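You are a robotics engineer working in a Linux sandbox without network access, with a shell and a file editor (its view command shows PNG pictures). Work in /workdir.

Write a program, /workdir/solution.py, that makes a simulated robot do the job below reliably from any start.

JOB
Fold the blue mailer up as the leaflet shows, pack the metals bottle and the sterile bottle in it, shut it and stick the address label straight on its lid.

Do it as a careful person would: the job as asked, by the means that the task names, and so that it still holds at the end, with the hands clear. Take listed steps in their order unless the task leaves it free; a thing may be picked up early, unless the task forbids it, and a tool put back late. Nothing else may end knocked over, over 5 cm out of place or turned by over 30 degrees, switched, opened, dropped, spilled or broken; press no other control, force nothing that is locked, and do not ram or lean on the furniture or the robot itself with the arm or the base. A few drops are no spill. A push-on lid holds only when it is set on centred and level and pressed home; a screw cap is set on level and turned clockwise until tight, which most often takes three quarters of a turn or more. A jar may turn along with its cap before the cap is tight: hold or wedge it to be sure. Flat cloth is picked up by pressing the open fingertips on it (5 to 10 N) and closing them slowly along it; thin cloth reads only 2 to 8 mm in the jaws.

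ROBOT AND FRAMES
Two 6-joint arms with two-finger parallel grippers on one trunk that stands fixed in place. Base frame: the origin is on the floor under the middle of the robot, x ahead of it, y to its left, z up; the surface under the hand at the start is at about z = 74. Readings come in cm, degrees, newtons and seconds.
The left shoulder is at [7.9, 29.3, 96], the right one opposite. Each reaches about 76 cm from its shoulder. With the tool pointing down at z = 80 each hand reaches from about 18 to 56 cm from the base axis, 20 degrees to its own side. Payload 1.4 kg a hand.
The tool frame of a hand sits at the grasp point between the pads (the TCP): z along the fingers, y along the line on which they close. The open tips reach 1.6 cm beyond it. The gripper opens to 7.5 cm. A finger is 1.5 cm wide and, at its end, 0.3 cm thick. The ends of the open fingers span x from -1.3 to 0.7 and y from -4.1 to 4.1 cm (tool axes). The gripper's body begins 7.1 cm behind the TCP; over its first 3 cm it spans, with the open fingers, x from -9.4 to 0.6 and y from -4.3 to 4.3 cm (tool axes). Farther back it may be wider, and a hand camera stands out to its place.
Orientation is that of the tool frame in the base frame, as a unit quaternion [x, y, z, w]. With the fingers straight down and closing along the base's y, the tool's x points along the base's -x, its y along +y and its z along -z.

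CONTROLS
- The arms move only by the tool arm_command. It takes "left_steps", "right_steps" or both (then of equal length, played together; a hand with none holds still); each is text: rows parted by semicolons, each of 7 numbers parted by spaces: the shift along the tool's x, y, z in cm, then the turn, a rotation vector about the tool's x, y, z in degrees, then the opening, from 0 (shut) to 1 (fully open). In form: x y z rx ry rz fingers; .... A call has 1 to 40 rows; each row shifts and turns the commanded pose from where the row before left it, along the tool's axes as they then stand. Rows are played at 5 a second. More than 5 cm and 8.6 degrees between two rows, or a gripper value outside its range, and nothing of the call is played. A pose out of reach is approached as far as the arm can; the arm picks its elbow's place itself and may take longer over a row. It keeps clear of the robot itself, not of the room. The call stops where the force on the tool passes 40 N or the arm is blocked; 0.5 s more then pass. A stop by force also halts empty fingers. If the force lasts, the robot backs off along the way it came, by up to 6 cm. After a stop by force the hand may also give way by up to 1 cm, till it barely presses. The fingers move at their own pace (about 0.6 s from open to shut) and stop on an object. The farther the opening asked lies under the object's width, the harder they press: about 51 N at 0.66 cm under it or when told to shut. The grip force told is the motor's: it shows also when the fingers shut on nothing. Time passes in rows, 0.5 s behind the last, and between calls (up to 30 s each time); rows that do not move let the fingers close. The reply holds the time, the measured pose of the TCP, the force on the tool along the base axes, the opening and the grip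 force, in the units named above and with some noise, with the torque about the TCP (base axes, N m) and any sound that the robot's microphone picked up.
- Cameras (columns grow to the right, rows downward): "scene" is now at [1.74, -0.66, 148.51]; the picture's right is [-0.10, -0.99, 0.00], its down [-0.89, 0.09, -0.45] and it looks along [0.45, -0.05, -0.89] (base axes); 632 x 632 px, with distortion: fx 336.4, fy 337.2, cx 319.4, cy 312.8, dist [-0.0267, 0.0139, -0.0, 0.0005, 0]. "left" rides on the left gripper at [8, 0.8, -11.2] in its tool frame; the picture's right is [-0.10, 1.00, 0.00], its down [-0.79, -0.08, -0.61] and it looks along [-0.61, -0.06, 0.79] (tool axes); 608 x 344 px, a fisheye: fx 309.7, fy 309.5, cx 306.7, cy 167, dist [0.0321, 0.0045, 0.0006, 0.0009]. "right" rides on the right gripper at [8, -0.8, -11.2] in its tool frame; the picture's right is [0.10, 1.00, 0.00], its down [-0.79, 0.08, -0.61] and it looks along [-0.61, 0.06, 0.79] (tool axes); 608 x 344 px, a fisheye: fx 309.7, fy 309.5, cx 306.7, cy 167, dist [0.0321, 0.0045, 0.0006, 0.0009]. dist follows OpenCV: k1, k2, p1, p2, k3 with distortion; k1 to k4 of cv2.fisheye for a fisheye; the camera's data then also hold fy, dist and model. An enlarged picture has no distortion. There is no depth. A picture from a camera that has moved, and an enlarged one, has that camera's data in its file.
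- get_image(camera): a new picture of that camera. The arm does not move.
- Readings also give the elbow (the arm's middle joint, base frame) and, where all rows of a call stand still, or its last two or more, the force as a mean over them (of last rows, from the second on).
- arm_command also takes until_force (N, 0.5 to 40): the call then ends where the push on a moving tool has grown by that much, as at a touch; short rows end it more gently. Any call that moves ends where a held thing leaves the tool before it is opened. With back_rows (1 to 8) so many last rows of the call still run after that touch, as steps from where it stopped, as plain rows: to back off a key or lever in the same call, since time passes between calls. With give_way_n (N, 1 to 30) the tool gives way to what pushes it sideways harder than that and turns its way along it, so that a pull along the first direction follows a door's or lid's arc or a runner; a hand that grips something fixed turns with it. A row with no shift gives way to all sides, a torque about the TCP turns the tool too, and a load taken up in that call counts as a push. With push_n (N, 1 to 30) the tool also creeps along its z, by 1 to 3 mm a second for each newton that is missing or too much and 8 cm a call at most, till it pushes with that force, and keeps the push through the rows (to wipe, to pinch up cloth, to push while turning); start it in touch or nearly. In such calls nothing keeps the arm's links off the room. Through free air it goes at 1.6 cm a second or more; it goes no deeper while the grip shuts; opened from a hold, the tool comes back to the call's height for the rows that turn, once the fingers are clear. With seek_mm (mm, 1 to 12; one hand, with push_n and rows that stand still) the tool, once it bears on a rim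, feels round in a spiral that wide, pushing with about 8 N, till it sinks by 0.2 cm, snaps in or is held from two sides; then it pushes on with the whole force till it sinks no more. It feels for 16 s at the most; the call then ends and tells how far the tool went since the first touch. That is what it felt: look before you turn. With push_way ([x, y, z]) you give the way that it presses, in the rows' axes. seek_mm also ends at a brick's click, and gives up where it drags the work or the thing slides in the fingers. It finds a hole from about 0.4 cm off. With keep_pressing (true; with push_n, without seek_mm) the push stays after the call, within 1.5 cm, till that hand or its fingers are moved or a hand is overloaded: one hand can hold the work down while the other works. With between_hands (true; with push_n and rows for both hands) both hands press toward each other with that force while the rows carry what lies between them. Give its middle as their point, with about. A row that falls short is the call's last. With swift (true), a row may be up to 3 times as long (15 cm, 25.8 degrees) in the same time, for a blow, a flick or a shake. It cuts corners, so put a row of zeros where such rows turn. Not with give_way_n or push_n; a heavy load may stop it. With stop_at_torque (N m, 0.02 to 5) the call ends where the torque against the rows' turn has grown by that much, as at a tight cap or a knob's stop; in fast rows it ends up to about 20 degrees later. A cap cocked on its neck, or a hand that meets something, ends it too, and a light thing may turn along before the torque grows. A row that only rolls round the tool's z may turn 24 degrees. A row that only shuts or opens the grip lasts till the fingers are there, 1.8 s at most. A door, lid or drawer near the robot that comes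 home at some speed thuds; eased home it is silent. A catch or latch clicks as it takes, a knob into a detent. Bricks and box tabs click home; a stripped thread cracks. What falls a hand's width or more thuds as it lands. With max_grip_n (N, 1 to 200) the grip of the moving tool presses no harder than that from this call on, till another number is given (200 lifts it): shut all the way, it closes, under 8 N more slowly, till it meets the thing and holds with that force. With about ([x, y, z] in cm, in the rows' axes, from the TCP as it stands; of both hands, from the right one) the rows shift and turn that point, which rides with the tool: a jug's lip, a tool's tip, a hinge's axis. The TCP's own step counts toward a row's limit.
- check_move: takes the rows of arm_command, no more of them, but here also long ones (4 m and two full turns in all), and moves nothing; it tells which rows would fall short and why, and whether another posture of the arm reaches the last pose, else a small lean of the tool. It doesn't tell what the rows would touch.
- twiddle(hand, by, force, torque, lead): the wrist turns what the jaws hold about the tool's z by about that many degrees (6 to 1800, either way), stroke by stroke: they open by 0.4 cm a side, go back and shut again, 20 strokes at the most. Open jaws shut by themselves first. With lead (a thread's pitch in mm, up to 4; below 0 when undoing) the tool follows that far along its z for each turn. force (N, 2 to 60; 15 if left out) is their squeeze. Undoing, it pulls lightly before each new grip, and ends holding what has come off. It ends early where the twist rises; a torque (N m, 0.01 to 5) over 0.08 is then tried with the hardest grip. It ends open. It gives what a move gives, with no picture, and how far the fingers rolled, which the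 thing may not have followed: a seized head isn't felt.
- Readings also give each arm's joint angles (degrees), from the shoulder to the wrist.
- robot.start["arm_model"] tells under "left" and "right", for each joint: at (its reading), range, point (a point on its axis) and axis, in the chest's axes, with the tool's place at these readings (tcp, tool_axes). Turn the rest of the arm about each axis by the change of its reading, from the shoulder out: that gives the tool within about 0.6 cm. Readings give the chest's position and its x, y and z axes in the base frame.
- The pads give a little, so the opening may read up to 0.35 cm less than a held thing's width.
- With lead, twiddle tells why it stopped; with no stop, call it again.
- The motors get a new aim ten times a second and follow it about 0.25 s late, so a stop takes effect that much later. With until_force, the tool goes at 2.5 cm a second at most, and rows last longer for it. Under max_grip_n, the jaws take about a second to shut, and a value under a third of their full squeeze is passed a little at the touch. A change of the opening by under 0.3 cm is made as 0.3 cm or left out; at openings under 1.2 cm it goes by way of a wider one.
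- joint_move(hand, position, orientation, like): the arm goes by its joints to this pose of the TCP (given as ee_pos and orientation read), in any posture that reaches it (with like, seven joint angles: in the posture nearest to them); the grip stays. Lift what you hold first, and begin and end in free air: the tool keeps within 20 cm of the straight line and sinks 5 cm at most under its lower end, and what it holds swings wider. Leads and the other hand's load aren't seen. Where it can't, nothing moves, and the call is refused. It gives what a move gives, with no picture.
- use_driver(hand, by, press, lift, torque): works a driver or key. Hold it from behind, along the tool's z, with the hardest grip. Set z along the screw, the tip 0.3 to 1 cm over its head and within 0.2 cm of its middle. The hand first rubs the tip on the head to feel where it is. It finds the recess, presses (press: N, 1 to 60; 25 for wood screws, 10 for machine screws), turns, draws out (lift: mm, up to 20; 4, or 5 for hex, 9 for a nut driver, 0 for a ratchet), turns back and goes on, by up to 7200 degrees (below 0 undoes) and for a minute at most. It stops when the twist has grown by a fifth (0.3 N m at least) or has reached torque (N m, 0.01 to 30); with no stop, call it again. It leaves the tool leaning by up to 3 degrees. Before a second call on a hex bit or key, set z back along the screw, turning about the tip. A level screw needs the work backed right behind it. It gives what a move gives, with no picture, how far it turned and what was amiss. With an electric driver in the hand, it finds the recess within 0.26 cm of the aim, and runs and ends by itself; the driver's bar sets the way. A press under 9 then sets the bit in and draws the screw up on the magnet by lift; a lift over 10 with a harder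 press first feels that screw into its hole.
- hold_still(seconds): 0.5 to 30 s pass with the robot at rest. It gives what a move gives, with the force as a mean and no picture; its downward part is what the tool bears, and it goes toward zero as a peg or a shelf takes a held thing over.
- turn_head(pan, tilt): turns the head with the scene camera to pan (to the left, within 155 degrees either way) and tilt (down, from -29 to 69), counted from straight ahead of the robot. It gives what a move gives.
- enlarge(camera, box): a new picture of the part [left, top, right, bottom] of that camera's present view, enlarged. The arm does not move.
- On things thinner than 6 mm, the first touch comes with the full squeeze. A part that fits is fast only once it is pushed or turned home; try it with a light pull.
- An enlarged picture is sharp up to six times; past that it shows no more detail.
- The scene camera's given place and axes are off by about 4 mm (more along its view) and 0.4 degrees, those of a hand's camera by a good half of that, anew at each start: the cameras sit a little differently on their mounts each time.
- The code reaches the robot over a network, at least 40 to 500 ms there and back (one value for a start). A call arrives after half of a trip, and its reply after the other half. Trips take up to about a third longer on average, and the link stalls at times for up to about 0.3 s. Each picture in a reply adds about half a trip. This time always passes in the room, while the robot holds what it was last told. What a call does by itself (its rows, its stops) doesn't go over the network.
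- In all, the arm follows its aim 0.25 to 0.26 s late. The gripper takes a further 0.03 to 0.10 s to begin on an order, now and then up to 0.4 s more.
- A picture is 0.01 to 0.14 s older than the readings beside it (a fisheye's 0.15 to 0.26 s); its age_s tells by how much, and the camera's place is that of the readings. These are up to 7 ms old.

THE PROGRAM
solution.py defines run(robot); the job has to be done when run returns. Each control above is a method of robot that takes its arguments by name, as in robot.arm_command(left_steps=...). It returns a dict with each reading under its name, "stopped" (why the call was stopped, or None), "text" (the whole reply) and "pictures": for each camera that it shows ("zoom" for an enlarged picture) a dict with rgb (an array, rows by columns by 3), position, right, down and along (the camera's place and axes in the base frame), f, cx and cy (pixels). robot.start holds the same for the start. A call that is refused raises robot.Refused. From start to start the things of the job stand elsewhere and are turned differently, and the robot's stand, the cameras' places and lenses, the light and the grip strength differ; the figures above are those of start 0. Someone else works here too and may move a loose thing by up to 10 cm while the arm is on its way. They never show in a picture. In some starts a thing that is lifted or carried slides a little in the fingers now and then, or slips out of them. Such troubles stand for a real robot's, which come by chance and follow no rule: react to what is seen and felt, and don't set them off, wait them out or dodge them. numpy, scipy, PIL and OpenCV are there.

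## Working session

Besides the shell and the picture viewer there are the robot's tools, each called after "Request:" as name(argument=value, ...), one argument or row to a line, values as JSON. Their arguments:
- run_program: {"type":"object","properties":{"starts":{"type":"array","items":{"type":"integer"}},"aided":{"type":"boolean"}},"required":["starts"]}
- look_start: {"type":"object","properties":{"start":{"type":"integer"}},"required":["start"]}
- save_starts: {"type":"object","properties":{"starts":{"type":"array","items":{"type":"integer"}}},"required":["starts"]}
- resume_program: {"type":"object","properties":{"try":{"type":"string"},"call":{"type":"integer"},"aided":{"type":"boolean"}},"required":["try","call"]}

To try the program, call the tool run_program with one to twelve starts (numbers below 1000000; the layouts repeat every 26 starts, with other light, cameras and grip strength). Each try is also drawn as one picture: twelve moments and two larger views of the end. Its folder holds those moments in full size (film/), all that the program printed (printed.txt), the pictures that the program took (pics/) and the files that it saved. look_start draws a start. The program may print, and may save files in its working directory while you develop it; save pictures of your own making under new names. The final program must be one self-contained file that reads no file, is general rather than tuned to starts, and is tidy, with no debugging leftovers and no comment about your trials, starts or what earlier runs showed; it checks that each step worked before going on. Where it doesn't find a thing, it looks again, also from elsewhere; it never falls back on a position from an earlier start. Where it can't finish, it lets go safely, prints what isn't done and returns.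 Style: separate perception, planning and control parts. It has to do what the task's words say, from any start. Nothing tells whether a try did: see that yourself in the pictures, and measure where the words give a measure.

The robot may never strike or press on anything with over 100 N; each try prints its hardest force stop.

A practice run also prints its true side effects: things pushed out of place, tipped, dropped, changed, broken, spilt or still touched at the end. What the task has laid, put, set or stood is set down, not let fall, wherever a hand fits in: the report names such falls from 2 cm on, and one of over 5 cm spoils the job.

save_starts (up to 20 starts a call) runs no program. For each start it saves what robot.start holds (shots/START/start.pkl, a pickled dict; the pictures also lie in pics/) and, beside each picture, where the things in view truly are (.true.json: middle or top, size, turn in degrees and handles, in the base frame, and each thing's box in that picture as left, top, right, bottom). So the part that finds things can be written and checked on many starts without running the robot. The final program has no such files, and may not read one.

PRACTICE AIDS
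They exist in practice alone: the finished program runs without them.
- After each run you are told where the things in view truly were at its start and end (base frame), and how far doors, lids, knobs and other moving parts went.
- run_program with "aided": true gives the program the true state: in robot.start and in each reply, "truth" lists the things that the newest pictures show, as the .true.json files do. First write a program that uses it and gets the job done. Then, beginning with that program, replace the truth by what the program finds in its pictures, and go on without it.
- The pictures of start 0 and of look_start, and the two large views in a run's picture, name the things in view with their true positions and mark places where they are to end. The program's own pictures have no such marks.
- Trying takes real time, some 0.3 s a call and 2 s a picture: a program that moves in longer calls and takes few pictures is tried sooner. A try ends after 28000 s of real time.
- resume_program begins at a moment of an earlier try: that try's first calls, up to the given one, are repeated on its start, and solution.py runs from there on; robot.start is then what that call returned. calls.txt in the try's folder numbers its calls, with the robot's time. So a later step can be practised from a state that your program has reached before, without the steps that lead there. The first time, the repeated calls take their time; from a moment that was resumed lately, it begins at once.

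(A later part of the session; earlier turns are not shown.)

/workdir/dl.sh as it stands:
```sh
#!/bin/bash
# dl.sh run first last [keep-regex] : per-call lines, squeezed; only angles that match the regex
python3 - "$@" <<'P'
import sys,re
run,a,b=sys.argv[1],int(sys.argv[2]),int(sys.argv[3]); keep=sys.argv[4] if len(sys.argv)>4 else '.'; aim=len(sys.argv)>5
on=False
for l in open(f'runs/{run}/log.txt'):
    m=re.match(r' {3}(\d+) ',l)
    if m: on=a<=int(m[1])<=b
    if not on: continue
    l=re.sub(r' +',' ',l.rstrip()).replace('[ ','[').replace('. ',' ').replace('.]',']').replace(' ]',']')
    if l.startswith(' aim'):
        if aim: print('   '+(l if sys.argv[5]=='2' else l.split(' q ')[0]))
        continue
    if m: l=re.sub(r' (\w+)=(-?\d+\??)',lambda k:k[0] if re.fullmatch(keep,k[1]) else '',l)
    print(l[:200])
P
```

```bash
cd /workdir && ls runs/141_start220/pics | tail -30; ls runs/141_start220/film; sed -n 1,40p runs/141_start220/log.txt | cut -c1-200; grep -n "" runs/141_start220/calls.txt | sed -n 85,100p | cut -c1-200
```

```text
100_right.json
100_right.png
101_zoom.json
101_zoom.png
104_zoom.json
104_zoom.png
107_zoom.json
107_zoom.png
119_zoom.json
119_zoom.png
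121_zoom.json
121_zoom.png
132_zoom.json
132_zoom.png
135_zoom.json
135_zoom.png
145_zoom.json
145_zoom.png
148_zoom.json
148_zoom.png
158_zoom.json
158_zoom.png
161_zoom.json
161_zoom.png
171_zoom.json
171_zoom.png
173_zoom.json
173_zoom.png
184_zoom.json
184_zoom.png
00_0s.png
01_13s.png
02_30s.png
03_59s.png
04_78s.png
05_98s.png
06_119s.png
07_145s.png
08_175s.png
09_225s.png
10_265s.png
11_298s.png
== 0 finding the things
   1  R[  9.8 -10.4  20. ]7.5/0 <1 F[-1. -0. -0.] | [ 8.6 -8.2] 40
       aim [-40. -17.  24.] push [0. 0. 0.] q [-24.  -3. 105.  79.  91. -23.] lag [ 0.5  0.3 -0.2  0.2 -0.5 -0.3] trim [0. 0. 0. 0. 0. 0.] off 0.4 1 11
   2  | [ 8.6 -8.2] 40
       aim [ 40. -17.  24.] push [0. 0. 0.] q [-23.  -3. 105.  79.  90. -23.] lag [ 0.1  0.2  0.  -0.  -0.2 -0.5] trim [0. 0. 0. 0. 0. 0.] off 0.5 1 12
   5  | [ 8.6 -8.2] 40
       aim [-48. -17.  28.] push [0. 0. 0.] q [-37.   1.  91.  83.  91. -37.] lag [-0.  -0.1  0.1  0.   0.1  0.1] trim [0. 0. 0. 0. 0. 0.] off 0.2 1 5
   6  | [ 8.6 -8.2] 40
       aim [ 48. -17.  28.] push [0. 0. 0.] q [-37.   1.  91.  83.  90. -37.] lag [ 0.2 -0.1 -0.  -0.2  0.4  0.1] trim [0. 0. 0. 0. 0. 0.] off 0.3 1 5
 look#9 (33.9 -8.8 -50)d[ 0.1 -0.2]+0 ov0.98 
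 label#10 exp [ 38.8 -36.  290. ] 7.5 seen [ 38.8 -36.1 289. ] true [38.4, -35.5, 81.5] -71.0 0  on box [ 23.6 -13.8   7.5] -21
 find#10 label [ 39. -36. 289.] d [ 0.4 -0.6] 0
 find#11 metals  [  47.   21. -153.] d [-0.  -0.3] -1
 find#12 sterile [37. 41. 31.] d [-0.4  0.1] 2
   done #12 t0 cpu5
== 1 laying the blank square
   13  L[-7.3 13.2 11. ]0.0/39 <27 F[-1.  1. -2.] | [-0.3  0.1] 0
       aim [-7.5 13.2 10.5] push [0. 0. 0.] q [ 35.  21. 109.  25.  80. -26.] lag [-0.3  0.8 -0.2  0.5 -0.1  0.2] trim [0. 0. 0. 0. 0. 0.] off 1.8 3 17
   14  L[-7.2 13.2 11. ]0.0/39 <27 F[-1. -1. -1.] R[10.6 -1.  11. ]0.0/39 <8 F[-0. -1. -1.] | [-0.3  0.1] 0
       aim [10.5 -1.3 10.5] push [0. 0. 0.] q [ 16.  12. 120.  27.  73. -44.] lag [-0.2  0.8  0.2  0.1 -0.2  0. ] trim [0. 0. 0. 0. 0. 0.] off 1.5 3 14
   16  L[-7.4 16.2  1.5]0.0/39 <26 F[ 1. -0.  2.] R[10.5  1.6  1.4]0.0/40 <8 F[ 0. -1.  2.] | [-0.3  0.1] 0
       aim [-7.5 16.2  1.5] push [0. 0. 0.] q [ 31.  35. 113.   9.  78. -30.] lag [-0.1 -0.2  0.2 -0.1 -0.2  0.2] trim [0. 0. 0. 0. 0. 0.] off 1.2 1 10
       aim [10.5  1.7  1.5] push [0. 0. 0.] q [ 18.  30. 121.   8.  73. -42.] lag [ 0.  -0.1 -0.3  0.3  0.1  0.3] trim [0. 0. 0. 0. 0. 0.] off 0.9 1 10
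   17  L[-7.2 16.2  1. ]0.0/39 <27 F[-1. -2. 10.] R[10.7  2.   1. ]0.0/40 <8 F[ 2. -1.  9.] | [-0.3  0.1] 0
       aim [-7.5 16.2  0.5] push [ 0.   0.  -6.3] q [ 31.  36. 113.   8.  79. -30.] lag [-0.1  0.5  0.5 -0.6 -0.2 -0.2] trim [0. 0. 0. 0. 0. 0.] off 5.2 8 4
       aim [10.5  1.7  0.5] push [ 0.   0.  -6.3] q [ 18.  31. 121.   7.  74. -42.] lag [-0.1  0.6  0.4 -0.5 -0.2 -0.1] trim [0. 0. 0. 0. 0. 0.] off 4.5 8 4
   18  L[-7.1 16.2  1.1]0.0/39 <27 F[-1. -1.  5.] R[10.8  2.1  1.1]0.0/39 <8 F[-1.  1.  7.] | [-0.3  0.1] 0
       aim [-7.2 16.2  1. ] push [ 0.  0. -9.] q [ 31.  36. 113.   8.  78. -30.] lag [-0.2  0.2  0.1 -0.1  0.3  0.2] trim [0. 0. 0. 0. 0. 0.] off 3.3 6 2
       aim [10.7  2.   1. ] push [ 0.  0. -9.] q [ 18.  31. 121.   7.  74. -42.] lag [ 0.2  0.2  0.1 -0.1  0.1  0.2] trim [0. 0. 0. 0. 0. 0.] off 3.1 6 2
   19  L[-7.  16.2  1.2]0.0/39 <27 F[ 1.  1. 10.] R[10.8  2.2  1.2]0.0/39 <8 F[-0.  0. 10.] | [-0.3  0.1] 0
       aim [-7.1 16.2  1.1] push [ 0.  0. -9.] q [ 31.  36. 113.   8.  78. -30.] lag [ 0.2  0.   0.1 -0.1 -0.   0.1] trim [0. 0. 0. 0. 0. 0.] off 5.7 10 2
       aim [10.8  2.1  1.1] push [ 0.  0. -9.] q [ 18.  31. 121.   7.  74. -42.] lag [-0.2  0.  -0.1  0.1 -0.  -0.1] trim [0. 0. 0. 0. 0. 0.] off 5.0 9 2
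   20  L[ 0.3 23.5  0.9]0.0/39 <27 F[-8. -1.  7.] R[-0.8 -0.   1.2]0.0/39 <10 F[5. 1. 8.] | [-7.9  5.9] -45
       aim [-0.1 22.9  1.1] push [ 4.4  1.  -9. ] q [ 26.  52.  82.  22.  77. -35.] lag [ 0.1 -0.6  0.1  1.7 -0.4  0.3] trim [0. 0. 0. 0. 0. 0.] off 2.9 3 23
       aim [-0.5 -0.2  1.1] push [-4.5  0.2 -9. ] q [ 36.  24. 134.  -1.  79. -25.] lag [-0.1  0.   0.2  0.1  1.  -0.1] trim [0. 0. 0. 0. 0. 0.] off 3.8 7 23
   21  L[-7.7 13.8 10.6]0.0/40 <20 F[-0.  6. -1.] R[10.3 -1.5 11. ]0.0/39 <25 F[ 1. -0. -3.] | [ 1.1 -0.4] 7
       aim [-7.7 13.9 10.9] push [0. 0. 0.] q [ 27.  37.  85.  34.  77. -34.] lag [ 0.  -0.1 -0.3  0.2  0.2 -0. ] trim [0. 0. 0. 0. 0. 0.] off 1.2 1 13
       aim [10.2 -1.5 11.2] push [0. 0. 0.] q [ 41.   4. 129.  21.  82. -21.] lag [ 0.  -0.2 -0.2 -0.   0.  -0. ] trim [0. 0. 0. 0. 0. 0.] off 1.4 2 13
 slide#12-21 8/8 -> [  34.    2. -102.]
   22  R[10.3 -1.5 11. ]0.0/40 <25 F[ 1.  1. -1.] | [ 1.1 -0.4] 7
85:85 137.6 s enlarge
86:86 145.0 s arm_command
87:87 145.1 s enlarge
88:88 147.1 s arm_command
89:89 148.9 s arm_command
90:90 151.0 s arm_command
91:91 154.2 s arm_command
92:92 156.2 s arm_command
93:93 157.6 s arm_command
94:94 159.6 s arm_command
95:95 164.1 s arm_command
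96:96 166.8 s arm_command
97:97 166.9 s enlarge
98:98 172.4 s arm_command
99:99 172.5 s enlarge
100:100 174.6 s arm_command
```

View /workdir/runs/141_start220/film.png

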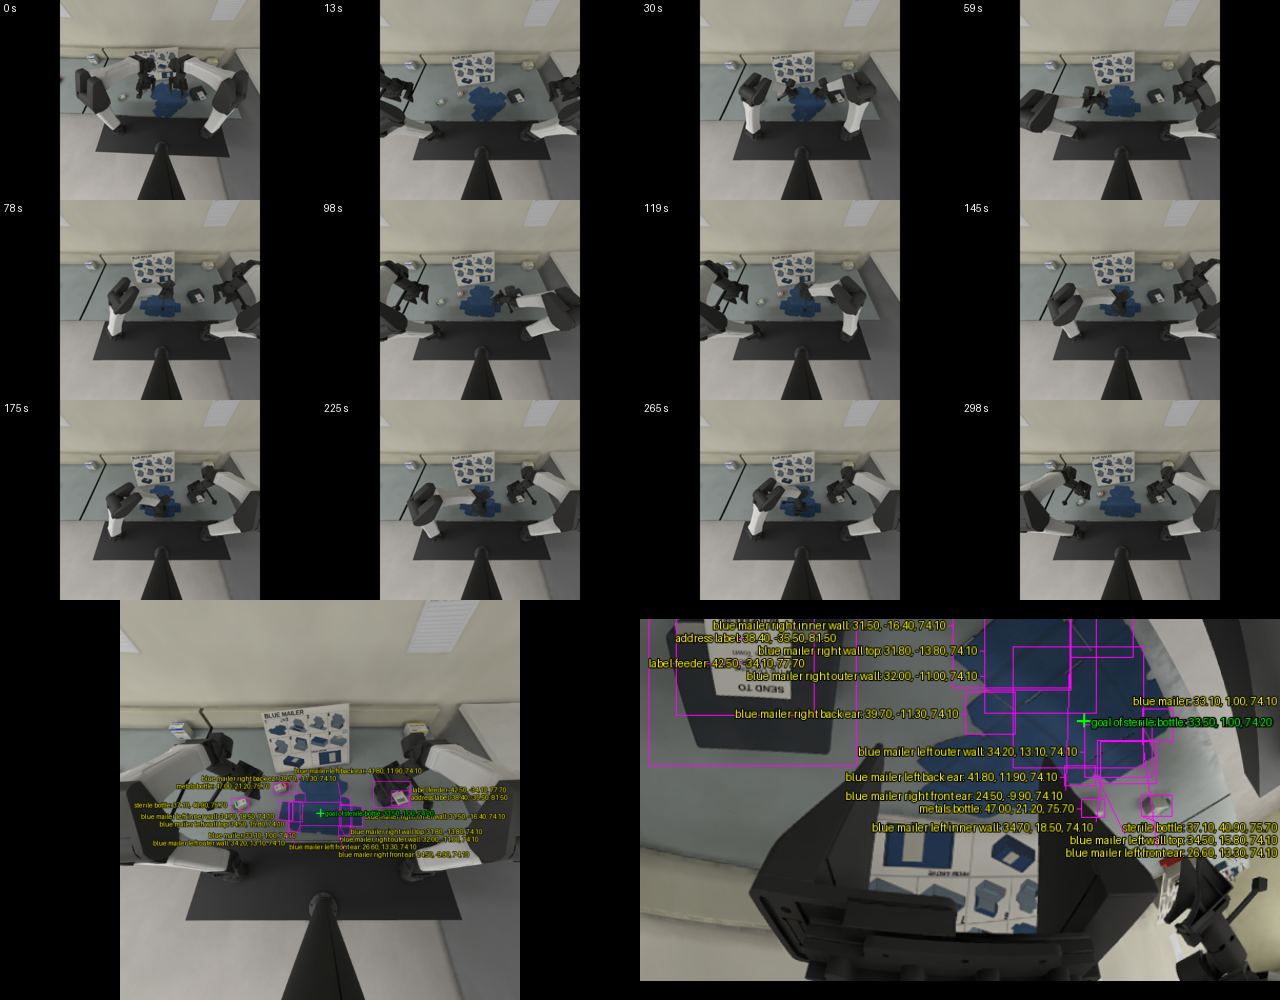

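```bash
cd /workdir && for d in runs/141_start* runs/131_start*; do echo "$d: $(grep -h '^ calibrate' $d/log.txt | cut -d' ' -f3- | tr '\n' ' ')"; n=$(grep -m1 '^ prise#' $d/log.txt); a=$(echo $n | sed 's/prise#\([0-9]*\)-.*/\1/'); echo "   $n"; ./dl.sh $(basename $d) $((a+4)) $((a+6)) front | grep -v '^ [a-z]' ; done 2>&1 | cut -c1-170
```

```text
runs/141_start220: left 0.51 [-0.8 -0.2  1.5 -0.6 -1.6 -2.4] [ 0.1 -0.3 -0.1] right 0.46 [ 0.  -0.8  1.4  0.4  0.3  0.4] [ 0.3 -0.1 -0.4] 
    prise#85-94 left 25
 89 L[-2.5 -7.4 0.6]6.9/0 <8 F[-0 -0 13] | [-0.1 0.3] 0
 90 L[-2.5 -6.7 0.7]5.5/0 <9 F[1 -4 30] | [-0.1 0.3] 0
 91 L[-2.4 -6.1 1.8]4.4/0 <12 F[-0 -0 25] | [-0.1 0.3] 0
runs/141_start221: left 0.58 [ 0.1 -0.7  2.  -0.6  1.   2.6] [1.  0.1 0. ] right 0.47 [-0.7 -0.8  1.3 -2.6 -2.   3.3] [-0.4 -0.5 -0.2] 
    prise#120-129 left 25
 124 L[-2.5 -7.3 0.5]6.9/0 <11 F[0 -1 12] | [0.1 -0.2] 0
 125 L[-2.3 -7 0.6]5.7/12 <10 F[3 -1 29] | [0.1 -0.3] 0
 126 L[-2.5 -7 2.1]4.9/8 <11 F[1 -2 27] | [0.1 -0.3] 0 front=29
runs/141_start222: left 0.60 [-0.3 -0.8  1.5 -1.8  0.  -1.9] [ 0.3 -0.3 -0.3] right 0.38 [ 0.1 -0.9  1.3 -2.   0.8  0.8] [-0.1  0.  -0.2] 
    prise#100-109 left 25
 104 L[-2.5 -7.3 0.6]7.2/0 <10 F[1 -2 14] | [-0.1 -0.4] 0
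 105 L[-2.3 -7 0.9]5.9/15 <11 F[2 -1 29] | [-0.1 -0.6] 0
 106 L[-2.3 -7.2 2.3]4.6/13 <12 F[-0 -2 26] | [-0.1 -0.6] 0 front=29
runs/141_start223: left 0.60 [-0.1 -0.9  1.8 -3.4  0.4  2.5] [-0.9  0.6  0.2] right 0.61 [-0.6 -0.4  1.1  1.  -1.  -2.3] [ 0.3  0.7 -0.4] 
    prise#89-98 left 25
 93 L[-2.6 -7.3 0.7]6.9/1 <11 F[2 1 15] | [0.7 0.3] 0
 94 L[-2.6 -7 0.8]5.9/13 <10 F[2 -0 29] | [0.7 0.1] 0
 95 L[-2.4 -6.2 2.2]4.7/0 <12 F[-1 -1 30] | [0.7 0.1] 0 front=3
runs/141_start224: left 0.53 [-0.4 -0.9  2.1 -0.7 -1.5 -0.4] [0.8 0.2 0. ] right 0.50 [-0.1 -0.7  1.5  0.4  1.  -1.1] [ 0.6  0.3 -0.2] 
    prise#88-97 left 25
 92 L[-2.4 -7.3 0.6]6.9/1 <11 F[1 1 12] | [-0.1 -0.1] 1
 93 L[-2.2 -7.2 0.6]5.6/1 <11 F[1 -1 29] | [0 -0.3] 0
 94 L[-2.4 -7.1 2]4.4/0 <12 F[1 -0 28] | [-0.1 -0.3] 1 front=5
runs/141_start225: left 0.43 [-0.2 -0.7  1.1  0.3  0.   1. ] [ 0.2  0.2 -0.4] right 0.44 [-0.1 -0.9  1.3 -3.  -0.2  1.1] [-0.9  0.1 -0.1] 
    prise#104-113 left 25
 108 L[-2.4 -7.3 0.5]6.9/0 <11 F[0 1 12] | [0.2 0.1] 0
 109 L[-2.3 -7.2 0.6]5.7/10 <11 F[1 -4 28] | [0.2 -0] 0 front=2
 110 L[-2.3 -6.8 2.1]5.4/10 <12 F[-1 -3 28] | [0.2 -0] 0 front=32
runs/141_start226: left 0.47 [-0.1 -0.6  1.4  4.1 -1.   0.7] [ 1.9  0.5 -0.5] right 0.52 [-0.2 -0.8  1.2 -2.1  0.4  2. ] [-0.9  0.1 -0.3] 
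    prise#101-110 left 25
 105 L[-2.4 -7.3 0.4]6.9/0 <11 F[1 1 10] | [0.2 0.4] 0
 106 L[-2 -7.2 0.5]5.7/15 <11 F[4 -1 27] | [0.2 0.3] 0
 107 L[-2.4 -6.5 1.7]4.7/0 <11 F[0 -2 25] | [0.2 0.3] 0 front=8
runs/141_start227: left 0.55 [-0.  -0.7  1.6  0.1  0.4  1. ] [ 0.1  0.5 -0.2] right 0.43 [-0.6 -1.   1.3  0.5 -1.7  0. ] [ 0.   0.5 -0.5] 
    prise#104-113 left 25
 108 L[-2.5 -7.2 0.6]7.2/0 <10 F[0 -2 12] | [0.5 0.6] 0
 109 L[-2.4 -7 0.7]6.1/10 <11 F[1 -1 29] | [0.5 0.3] 0
 110 L[-2.4 -6.6 2.4]5.8/10 <12 F[-0 -2 28] | [0.5 0.3] 0 front=33
runs/141_start228: left 0.47 [ 0.1 -0.7  1.3  4.2  0.3  1.9] [ 1.9  0.5 -0.5] right 0.46 [ 0.2 -0.8  0.5 -1.7  1.   1.8] [-1.1  0.5 -0.4] 
    prise#76-85 left 25
 80 L[-2.4 -7.5 0.4]6.9/0 <11 F[1 1 11] | [0.4 0.3] 0
 81 L[-2.1 -7.3 0.3]5.7/8 <11 F[2 -3 27] | [0.4 0.2] 0 front=2
 82 L[-2.4 -7 1.7]4.8/9 <11 F[1 -0 25] | [0.4 0.2] 0 front=29
runs/141_start229: left 0.58 [ 0.1 -0.8  1.2 -0.6  1.1 -0.1] [ 0.3 -0.5 -0.3] right 0.42 [ 0.3 -1.   1.4  0.2  1.8 -0.4] [ 0.6  0.1 -0.4] 
    prise#104-113 right 25
 108 R[2.6 -7.2 0.3]6.9/0 <10 F[-1 0 13] | [-0.5 -0] 1
 109 R[2.6 -6.8 0.5]5.7/15 <10 F[-2 0 26] | [-0.5 -0.1] 1
 110 R[2.6 -6.3 1.7]4.5/0 <11 F[-1 -1 26] | [-0.5 -0.1] 1 front=8
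runs/141_start230: left 0.47 [-0.4 -0.9  1.6 -1.1 -0.9  0.2] [ 0.3  0.3 -0.2] right 0.50 [-0.1 -0.9  1.5  0.5  0.7 -3.2] [ 1.   0.7 -0.2] 
    prise#88-97 left 25
 92 L[-2.6 -7.2 0.5]6.9/0 <10 F[1 -1 12] | [0.2 -0.1] 0
 93 L[-2.5 -7 0.6]5.7/8 <10 F[2 0 27] | [0.2 -0.2] 0
 94 L[-2.6 -7.2 2.1]4.7/5 <11 F[0 -1 27] | [0.2 -0.2] 0 front=28
runs/141_start231: left 0.55 [ 0.2 -0.9  1.8  1.7  1.5  1.4] [ 1.2 -0.5 -0.1] right 0.51 [-0.2 -0.5  0.4 -0.8 -0.4  0.7] [-0.5 -0.6 -0.4] 
    prise#118-127 left 25
 122 L[-2.5 -7.3 0.6]6.9/0 <11 F[1 1 11] | [-0.3 0.3] 0
 123 L[-2.4 -7.1 0.6]5.7/8 <11 F[4 -0 27] | [-0.3 0.2] 0
 124 L[-2.6 -6.4 2]4.8/0 <11 F[1 -1 26] | [-0.3 0.1] 0 front=7
grep: runs/131_start208/log.txt: No such file or directory
runs/131_start208: 
grep: runs/131_start208/log.txt: No such file or directory
   
Traceback (most recent call last):
  File "<stdin>", line 4, in <module>
FileNotFoundError: [Errno 2] No such file or directory: 'runs/131_start208/log.txt'
grep: runs/131_start209/log.txt: No such file or directory
runs/131_start209: 
grep: runs/131_start209/log.txt: No such file or directory
   
Traceback (most recent call last):
  File "<stdin>", line 4, in <module>
FileNotFoundError: [Errno 2] No such file or directory: 'runs/131_start209/log.txt'
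grep: runs/131_start210/log.txt: No such file or directory
runs/131_start210: 
grep: runs/131_start210/log.txt: No such file or directory
   
Traceback (most recent call last):
  File "<stdin>", line 4, in <module>
FileNotFoundError: [Errno 2] No such file or directory: 'runs/131_start210/log.txt'
grep: runs/131_start211/log.txt: No such file or directory
runs/131_start211: 
grep: runs/131_start211/log.txt: No such file or directory
   
Traceback (most recent call last):
  File "<stdin>", line 4, in <module>
FileNotFoundError: [Errno 2] No such file or directory: 'runs/131_start211/log.txt'
grep: runs/131_start212/log.txt: No such file or directory
runs/131_start212: 
grep: runs/131_start212/log.txt: No such file or directory
   
Traceback (most recent call last):
  File "<stdin>", line 4, in <module>
FileNotFoundError: [Errno 2] No such file or directory: 'runs/131_start212/log.txt'
grep: runs/131_start213/log.txt: No such file or directory
runs/131_start213: 
grep: runs/131_start213/log.txt: No such file or directory
   
Traceback (most recent call last):
  File "<stdin>", line 4, in <module>
FileNotFoundError: [Errno 2] No such file or directory: 'runs/131_start213/log.txt'
grep: runs/131_start214/log.txt: No such file or directory
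runs/131_start214: 
grep: runs/131_start214/log.txt: No such file or directory
   
Traceback (most recent call last):
  File "<stdin>", line 4, in <module>
FileNotFoundError: [Errno 2] No such file or directory: 'runs/131_start214/log.txt'
grep: runs/131_start215/log.txt: No such file or directory
runs/131_start215: 
grep: runs/131_start215/log.txt: No such file or directory
   
Traceback (most recent call last):
  File "<stdin>", line 4, in <module>
FileNotFoundError: [Errno 2] No such file or directory: 'runs/131_start215/log.txt'
grep: runs/131_start216/log.txt: No such file or directory
runs/131_start216: 
grep: runs/131_start216/log.txt: No such file or directory
   
Traceback (most recent call last):
  File "<stdin>", line 4, in <module>
FileNotFoundError: [Errno 2] No such file or directory: 'runs/131_start216/log.txt'
grep: runs/131_start217/log.txt: No such file or directory
runs/131_start217: 
grep: runs/131_start217/log.txt: No such file or directory
   
Traceback (most recent call last):
  File "<stdin>", line 4, in <module>
FileNotFoundError: [Errno 2] No such file or directory: 'runs/131_start217/log.txt'
grep: runs/131_start218/log.txt: No such file or directory
runs/131_start218: 
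grep: runs/131_start218/log.txt: No such file or directory
   
Traceback (most recent call last):
  File "<stdin>", line 4, in <module>
FileNotFoundError: [Errno 2] No such file or directory: 'runs/131_start218/log.txt'
grep: runs/131_start219/log.txt: No such file or directory
runs/131_start219: 
grep: runs/131_start219/log.txt: No such file or directory
   
Traceback (most recent call last):
  File "<stdin>", line 4, in <module>
FileNotFoundError: [Errno 2] No such file or directory: 'runs/131_start219/log.txt'
```

```bash
cd /workdir && cat p/40_control.py p/45_scene.py
```

```text
# ======================================================================================================
# Control
# ======================================================================================================

class Stopped(Trouble):
    """The robot stopped a move; the hands that moved no longer press."""


class Arm:
    """One arm: where it truly is, where it is aimed, and the commands that take it there.

    The joints are soft and stick, so each is commanded beyond its goal by its dead band, in the way that it
    moves, and further by the angle that makes the wanted push. The dead band grows with the joint's load.
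    """

    BAND_PER_LOAD = np.array([.12, .12, .12, .5, .8, .8])
    TRIM_LIMIT = np.array([1.2, 1.5, 1.5, 5, 5, 3])

    def __init__(self, start, hand):
        self.hand, self.chain, self.errors = hand, Chain(start, hand), Errors()
        self.bands = {1: np.array([.45, .1, .12, .5, .65, .75]), -1: -np.array([.45, .48, .4, .7, .88, .82])}
        self.lessons = {1: np.ones(6), -1: np.ones(6)}
        self.sense, self.travel, self.band, self.trim, self.torque = np.zeros((5, 6))
        self.read(start)
        self.command, self.goal, self.sent = self.q.copy(), self.q.copy(), self.reading
        self.aim = self.actual.but(gap=min(JAW, self.gap))

    def read(self, reply):
        def value(name):
            return reply[f'{self.hand}_{name}']

        self.reading = np.array(value('ee_pos')), Rotation.from_quat(value('orientation')).as_matrix()
        self.q = self.chain.solve(*self.reading, np.array(value('joint angles'))[Chain.USED])[0]
        self.gap = value('opening')

    def slack(self, q, sense):
        return self.errors.slack(self.chain.load(q) - self.torque, sense)

    @property
    def actual(self):
        p, r = self.chain.pose(self.q + self.slack(self.q, self.sense))
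        return Aim(p + TIP * r[:, 2] + self.errors.base, r, self.gap)

    def believe(self, errors):
        self.errors = errors
        self.aim = self.actual.but(gap=self.aim.gap)
        self.goal = self.q.copy()

    def commands(self, way):
        """The pose to command for each aim of a way."""
        poses, turned_at = [], self.goal if self.trim.any() else self.q
        self.travel = np.zeros(6)
        for aim in way:
            _, axes, jac = self.chain.jacobian(self.goal)
            self.torque = jac.T @ np.r_[aim.push, aim.twist + np.cross(TIP * axes[:, 2], aim.push)] / 100
            slack = self.slack(self.goal, self.sense / 2)
            self.goal = self.chain.solve(aim.tcp - self.errors.base, aim.axes, self.goal + slack)[0] - slack
            step = self.goal - turned_at
            moves = np.abs(step) > 0.06
            sense = np.where(moves, np.sign(step), self.sense)
            self.travel = self.travel * (sense == self.sense) + np.abs(step) * moves
            self.sense, turned_at = sense, np.where(moves, self.goal, turned_at)
            self.band = (self.bands[1] * (sense > 0) + self.bands[-1] * (sense < 0)
                         + sense * self.BAND_PER_LOAD * np.abs(self.chain.load(self.goal) - self.torque))
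            lead = self.band - self.errors.backlash * sense / 2 + self.trim + np.degrees(self.torque / Chain.STIFFNESS)
            command = self.goal + lead / max(1, np.linalg.norm(jac[:3] @ np.radians(lead)) / Chain.MOST_LEAD)
            self.command = np.clip(command, self.chain.limits[:, 0] + 0.3, self.chain.limits[:, 1] - 0.3)
            tcp, axes = self.chain.pose(self.command)
            poses.append((tcp + max(0, -from_trunk(tcp, axes)) * X, axes, aim.gap))
        self.aim = way[-1]
        return poses

    def learn_bands(self, q_before):
        """After a move through free air, the lag of each joint that moved is its dead band."""
        moved = (self.travel > 0.8) & (np.abs(self.q - q_before) > 0.5)
        for sense, band in self.bands.items():
            taught = moved & (self.sense == sense)
            self.lessons[sense] = np.minimum(self.lessons[sense] + taught, 8)
            band += np.clip(self.command - self.q - self.band, -0.6, 0.6) * taught / self.lessons[sense]

    def take_up_lag(self, gain=0.8):
        """Adds what the joints lag behind their goal to the commands that follow."""
        lag = self.goal - self.errors.backlash * self.sense / 2 - self.q
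        self.trim = np.clip(self.trim + gain * lag, -self.TRIM_LIMIT, self.TRIM_LIMIT)

    def lost_track(self):
        return np.abs(self.command - self.q - self.band).max() > 3.0

    def way(self, aims, speed, turn, rows):
        """One aim a row from the present aim through the given ones, easing out at the end."""
        way, last = [self.aim], self.aim
        for aim in aims:
            aim = within_reach(self.chain, aim.with_gap(last.gap) if aim.gap is None else aim)
            count = rows or int(np.ceil(max(np.linalg.norm(aim.tcp - last.tcp) / speed,
                                            np.linalg.norm(rotvec_of(last.axes.T @ aim.axes)) / turn,
                                            np.linalg.norm(aim.push - last.push) / 4, 1) - 1e-6))
            way += [last.toward(aim, (i + 1) / count) for i in range(count)]
            last = aim
        before = Aim(way[-2].tip, way[-2].axes, last.gap, last.push, last.twist)
        size = max(np.linalg.norm(last.tcp - before.tcp) / 0.35, np.linalg.norm(rotvec_of(before.axes.T @ last.axes)))
        parts = (.5, .8, .93) if size > 3 else (.6, .88) if size > 1.5 else ()
        return way[1:-1] + [before.toward(last, part) for part in parts] + [last]


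class Body:
    """The robot's two arms and cameras."""

    FULL_GRIP = 200

    def __init__(self, robot):
        self.robot = robot
        self.arms = {hand: Arm(robot.start, hand) for hand in HANDS}
        self.reply = robot.start
        self.head_error = np.zeros(6)
        self.head_picture = None
        self.clicks = 0

    def call(self, control, **arguments):
        self.reply = getattr(self.robot, control)(**arguments)
        self.clicks += sum(line.count('click') for line in self.reply['text'].splitlines() if line.startswith('heard'))
        if 'left_ee_pos' in self.reply:
            for arm in self.arms.values():
                arm.read(self.reply)
        return self.reply

    def turn_head(self, pan, tilt):
        self.call('turn_head', pan=pan, tilt=tilt)
        return self.overview()

    def overview(self):
        self.head_picture = self.call('get_image', camera='scene')['pictures']['scene']
        return View(self.head_picture, self.head_error)

    def zoom(self, centre, half):
        """An enlarged picture of the head camera that shows so many cm to each side of a point."""
        whole = View(self.head_picture, self.head_error)
        size = np.array(whole.rgb.shape[1::-1])
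        side = min(size.min(), int(2 * half * whole.focal[0] / ((centre - whole.pose[0]) @ whole.pose[1][:, 2])))
        corner = np.clip(whole.project(centre) - side / 2, 0, size - side).astype(int)
        reply = self.call('enlarge', camera='scene', box=[*corner.tolist(), *(corner + side).tolist()])
        return View(reply['pictures']['zoom'], self.head_error)

    def hand_view(self, hand):
        """A picture of a hand's camera, placed where the arm's errors say that it truly is."""
        self.call('hold_still', seconds=0.5)
        view, arm = View(self.call('get_image', camera=hand)['pictures'][hand]), self.arms[hand]
        view.pose = Sighting(view, arm).camera(arm.errors)
        return view

    def move(self, aims, speed=2.0, turn=5.0, rows=None, grip=FULL_GRIP, free=False, trimmed=False, holding=False):
        """Takes each hand through its aims; speed and turn are per row."""
        before = {hand: self.arms[hand].q.copy() for hand in aims}
        for hand in aims:
            self.arms[hand].trim *= trimmed
        poses = {hand: self.arms[hand].commands(self.arms[hand].way(way if isinstance(way, list) else [way],
                                                                    speed, turn, rows))
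                 for hand, way in aims.items()}
        self._play(poses, grip, holding)
        if free:
            for hand in aims:
                arm = self.arms[hand]
                if arm.lost_track():
                    self.reset(hand)
                else:
                    arm.learn_bands(before[hand])

    def reach(self, hand, aims, **options):
        """Takes a hand through aims against a load, and presses on while it lags behind the last."""
        arm = self.arms[hand]
        for way in (aims, aims[-1:] * 2, aims[-1:] * 2):
            self.move({hand: way}, trimmed=True, **options)
            arm.take_up_lag(0.6)
            if np.linalg.norm(arm.actual.tip - arm.aim.tip) < 0.6:
                break

    def follow(self, hand, aims, lead=2, braced=False, **options):
        """Takes a hand along aims against a load, never aiming far ahead of where it has got to.

        If braced, the other hand, which holds the work, pushes back; gives the aim that relaxes it.
        """
        arm, reached, aimed = self.arms[hand], 0, -1
        holding = {OTHER[hand]: self.arms[OTHER[hand]].aim} if braced else {}
        tips = np.array([aim.tip for aim in aims])
        for _ in range(len(aims) // lead + 6):
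            aimed, first = min(max(aimed, reached + lead), len(aims) - 1), max(aimed, reached - 1) + 1
            way = aims[min(first, aimed):aimed + 1]
            self.move({hand: way} | {other: [held.against(aim) for aim in way] for other, held in holding.items()},
                      trimmed=True, **options)
            reached = int(np.linalg.norm(tips - arm.actual.tip, axis=1).argmin())
            if reached == len(aims) - 1:
                break
            if reached > aimed + 2:
                arm.trim *= 0
            else:
                arm.take_up_lag()
        return holding

    def reset(self, hand):
        """Commands the arm's present pose outright, so that the robot's aim is known again."""
        arm = self.arms[hand]
        pose = arm.reading
        try:
            self.call('joint_move', hand=hand, position=pose[0].tolist(),
                      orientation=Rotation.from_matrix(pose[1]).as_quat().tolist())
        except self.robot.Refused:
            pose = arm.chain.pose(arm.q + arm.band)
        arm.sent, arm.command = pose, arm.chain.solve(*pose, arm.q)[0]
        arm.believe(arm.errors)

    def _in_step(self, poses):
        """The hands' poses as lists of equal length, with steps that are too long divided."""
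        rows, last = {hand: [] for hand in poses}, {hand: self.arms[hand].sent for hand in poses}
        for i in range(max(map(len, poses.values()))):
            goal = {hand: way[min(i, len(way) - 1)] for hand, way in poses.items()}
            turn = {hand: rotvec_of(last[hand][1].T @ goal[hand][1]) for hand in poses}
            count = 1 + int(max(max(np.linalg.norm(goal[hand][0] - last[hand][0]) / 4.8,
                                    np.linalg.norm(turn[hand]) / 8.3) for hand in poses))
            for hand in poses:
                (p, r), (end, _, gap) = last[hand][:2], goal[hand]
                rows[hand] += [(p + (end - p) * k / count, r @ turn_of(turn[hand] * k / count), gap)
                               for k in range(1, count + 1)]
            last = goal
        return rows

    def _play(self, poses, grip, holding):
        """Plays the poses. The robot also stops where mere card slips out of the jaws; from there the move goes on."""
        while any(poses.values()):
            rows, steps = self._in_step(poses), {}
            for hand, way in rows.items():
                arm, text = self.arms[hand], []
                for p, r, gap in way[:40]:
                    at, axes = arm.sent
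                    numbers = [*axes.T @ (p - at), *rotvec_of(axes.T @ r), np.clip(gap / JAW, 0, 1)]
                    text.append(' '.join(f'{number:.4f}' for number in numbers))
                    arm.sent = p, r
                steps[hand + '_steps'] = ';'.join(text)
            stopped, played = self.call('arm_command', max_grip_n=grip, **steps)['stopped'], 40
            if stopped and (holding or 'left the tool' not in stopped):
                self._take_stop(rows)
                raise Stopped(stopped)
            if stopped:
                played = min(int(stopped.split()[3]), len(way) - 1)
                rows |= {hand: [(*arm.sent, arm.aim.gap)] * len(way) for hand, arm in self.arms.items() if hand not in rows}
                for arm in self.arms.values():
                    arm.sent = arm.reading
            poses = {hand: way[played:] for hand, way in rows.items()}

    def _take_stop(self, moved):
        """After a stop both arms are aimed where they are; a hand that held the work down presses again."""
        pushes = {hand: arm.aim.push for hand, arm in self.arms.items() if hand not in moved}
        for arm in self.arms.values():
            arm.sent, arm.command = arm.reading, arm.q.copy()
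            arm.believe(arm.errors)
        for hand, push in pushes.items():
            if push.any():
                self.move({hand: self.arms[hand].aim.but(push=push)})


class Scene:
    """What the cameras have told of the mailer and of the things round it."""

    def __init__(self, body):
        self.body, self.mailer, self.bench = body, Mailer(42, 0, FACING), Bench()
        self.other_blue, self.locked = np.zeros((0, 3)), set()

    def finder(self, view):
        return MailerFinder(view, self.other_blue)

    def close_up(self):
        cloud = self.mailer.cloud()
        return self.body.zoom((cloud.min(0) + cloud.max(0)) / 2, 27)

    def look(self, ranges=None, guesses=({},)):
        """Brings the mailer up to date; ranges gives the angles that creases may have, and guesses their likely ones."""
        finder, guesses = self.finder(self.close_up()), [self.mailer.folded(angles) for angles in guesses]
        if 5 < self.mailer.angles['base'] + self.mailer.angles['back'] < 65:
            guesses = [guess.resting_on(name) for guess in guesses for name in ('base', 'back')]
        self.mailer, overlap = max((finder.fit(guess, ranges or {}, self.locked) for guess in guesses), key=lambda fit: fit[1])
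        return overlap

    def label_near(self, guess, height, slope=0.0):
        return fit_label(self.body.zoom(guess.world(height * Z), 12), guess, height, slope)

    def has_moved(self):
        return self.finder(self.close_up()).stray(self.mailer) > 0.1

    def check_unmoved(self):
        if self.has_moved():
            raise Trouble('the mailer is no longer where it was')

    def find(self, view, name):
        """Looks for a thing in a wide view, and then closely at each place where it may be; tells whether it was found."""
        if name == 'mailer':
            self.mailer = self.finder(view).search(self.mailer, 35, 180)
            return self.look() > 0.85
        if name == 'label':
            fits = (self.label_near(guess, FEEDER_TOP) for guess in spot_labels(view, self.bench.edge))
        else:
            fits = (fit_bottle(self.body.zoom(guess.origin, 12), name, guess) for guess in spot_bottles(view, name))
        found = next(filter(None, itertools.islice(fits, 3)), None)
        if found and name == 'label':
            self.bench.feeder = found
        elif found:
            self.bench.bottles[name] = found
        return bool(found)

    def survey_bench(self, view):
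        self.bench.edge = table_edge(view)
        self.bench.leaflet, self.other_blue = find_leaflet(view)

    def calibrate_head(self):
        view = self.close_up()
        self.body.head_error = fit_head(view, self.mailer)
        view.pose = view.corrected(self.body.head_error)
        self.mailer = self.finder(view).refine(self.mailer, {})
```

```bash
cd /workdir && for d in runs/141_start*; do echo "$d: $(grep -h '^ prise#\|STOP' $d/log.txt | cut -c1-60| tr '\n' '|')"; done; cat p/d*.py 2>/dev/null | head -5; ls; cat b.sh r.sh ed.py
```

```text
runs/141_start220:  prise#85-94 left 25| prise#97-106 left 37| prise#108-117 left 37| prise#119-128 left 37| prise#130-139 left 37| prise#141-150 left 37|
runs/141_start221:  prise#120-129 left 25| prise#132-141 left 37| prise#143-152 left 36| prise#154-163 left 42| prise#165-181 left 49|
runs/141_start222:  prise#100-109 left 25| prise#112-121 left 37| prise#133-142 left 36| prise#154-163 left 42| prise#165-181 left 49|  STOP 485 stopped in row 2 (right hand): the held thing lef|
runs/141_start223:  prise#89-98 left 25| prise#101-110 left 37| prise#112-121 left 36| prise#123-132 left 42| prise#134-150 left 49|  STOP 412 stopped in row 7 (left hand): the held thing left|  STOP 447 stopped in row 2 (right hand): the held thing lef|
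runs/141_start224:  prise#88-97 left 25| prise#100-109 left 37| prise#111-120 left 36| prise#122-131 left 42| prise#133-149 left 49|  STOP 466 stopped in row 2 (right hand): the held thing lef|
runs/141_start225:  prise#104-113 left 25|  STOP 123 stopped in row 7 (left hand): the held thing left| prise#116-126 left 37| prise#128-137 left 36| prise#139-148 left 42|  STOP 156 stopped in row 16 (left hand): the force on the t| prise#150-166 left 49| prise#170-186 left 49|  STOP 404 stopped in row 5 (left hand): the held thing left|
runs/141_start226:  prise#101-110 left 25|  STOP 119 stopped in row 17 (left hand): the held thing lef| prise#113-123 left 37| prise#125-134 left 36| prise#136-152 left 49|  STOP 164 stopped in row 4 (left hand): the force on the to|  STOP 494 stopped in row 7 (right hand): the held thing lef|
runs/141_start227:  prise#104-113 left 25| prise#115-124 left 37| prise#126-135 left 36| prise#137-146 left 42| prise#148-164 left 49|  STOP 418 stopped in row 1 (right hand): the held thing lef|  STOP 419 stopped in row 2 (right hand): the held thing lef|
runs/141_start228:  prise#76-85 left 25| prise#88-97 left 37| prise#99-108 left 36| prise#110-119 left 42| prise#121-137 left 49|  STOP 369 stopped in row 1 (right hand): the held thing lef|
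runs/141_start229:  prise#104-113 right 25| prise#116-125 right 37| prise#127-136 right 36| prise#138-147 right 42|  STOP 155 stopped in row 22 (right hand): the arm was block| prise#149-165 right 49|  STOP 450 stopped in row 2 (right hand): the held thing lef|
runs/141_start230:  prise#88-97 left 25|  STOP 106 stopped in row 17 (left hand): the held thing lef| prise#100-110 left 37| prise#112-121 left 36| prise#123-132 left 42| prise#144-160 left 49|  STOP 182 stopped in row 8 (left hand): the force on the to|  STOP 491 stopped in row 7 (left hand): the held thing left|
runs/141_start231:   STOP 20 stopped in row 33 (right hand): the force on the t| prise#118-127 left 25|  STOP 136 stopped in row 17 (left hand): the held thing lef| prise#130-140 left 37| prise#142-151 left 36| prise#153-162 left 42| prise#164-180 left 49|
D.pkl
__pycache__
a.txt
b.sh
b.txt
cal.txt
calres.pkl
chk.py
dev.py
devtools.py
dj.sh
dl.sh
dt.sh
e.py
e1.py
e118.py
e119.py
e119b.py
e120.py
e128.py
e2.py
e3.py
e4.py
e5.py
e6.py
e7.py
ed.py
exp
full.sh
geo.py
lay.py
ld.py
lg.sh
lk.py
m.py
mont.py
near.py
off.py
p
p_109
p_115
p_117
p_120
p_124
p_127
p_130
p_131
p_141
p_old
pics
r.sh
rect.py
runs
self.pkl
sheet.py
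shots
snaps.py
solution.py
src
start0
t1.py
t10.py
t11.py
t12.py
t13.py
t14.py
t15.py
t16.py
t17.py
t18.py
t19.py
t2.py
t20.py
t21.py
t22.py
t23.py
t24.py
t25.py
t26.py
t27.py
t28.py
t3.py
t30.py
t31.py
t32.py
t33.py
t4.py
t40.py
t41.py
t42.py
t43.py
t44.py
t45.py
t46.py
t5.py
t50.py
t51.py
t52.py
t53.py
t54.py
t55.py
t56.py
t57.py
t58.py
t6.py
t60.py
t61.py
t62.py
t7.py
t70.py
t71.py
t72.py
t73.py
t74.py
t75.py
t8.py
t9.py
v
v.png
#!/bin/bash
cat p/[0-9]*.py dev.py "$@" > solution.py; python3 -m py_compile solution.py; date
#!/bin/bash
# r.sh first last [run call] [python lines run before play]
S=None; [ -n "$3" ] && S=$(sed 's/null/None/g' $(ls -d runs/$3*|head -1)/state$(printf %04d $4).json)
printf 'S=%s\ndef run(robot):\n    global LOUD,DETAIL\n    j=begin(robot,S); b=j.body\n    %s\n    j.play(%s,%s)\n' "$S" "${5:-pass}" $1 $2 > exp/_r.py; ./b.sh exp/_r.py
def sub(f,a,b,n=1):
    f={'g':'p/10_geometry.py','v':'p/20_perception.py','p':'p/30_planning.py','c':'p/40_control.py','s':'p/45_scene.py','h':'p/48_hands.py','j':'p/50_job.py','d':'dev.py'}.get(f,f)
    s=open(f).read(); assert s.count(a)==n or (n==0 and a in s),(f,s.count(a),a); open(f,'w').write(s.replace(a,b))
```

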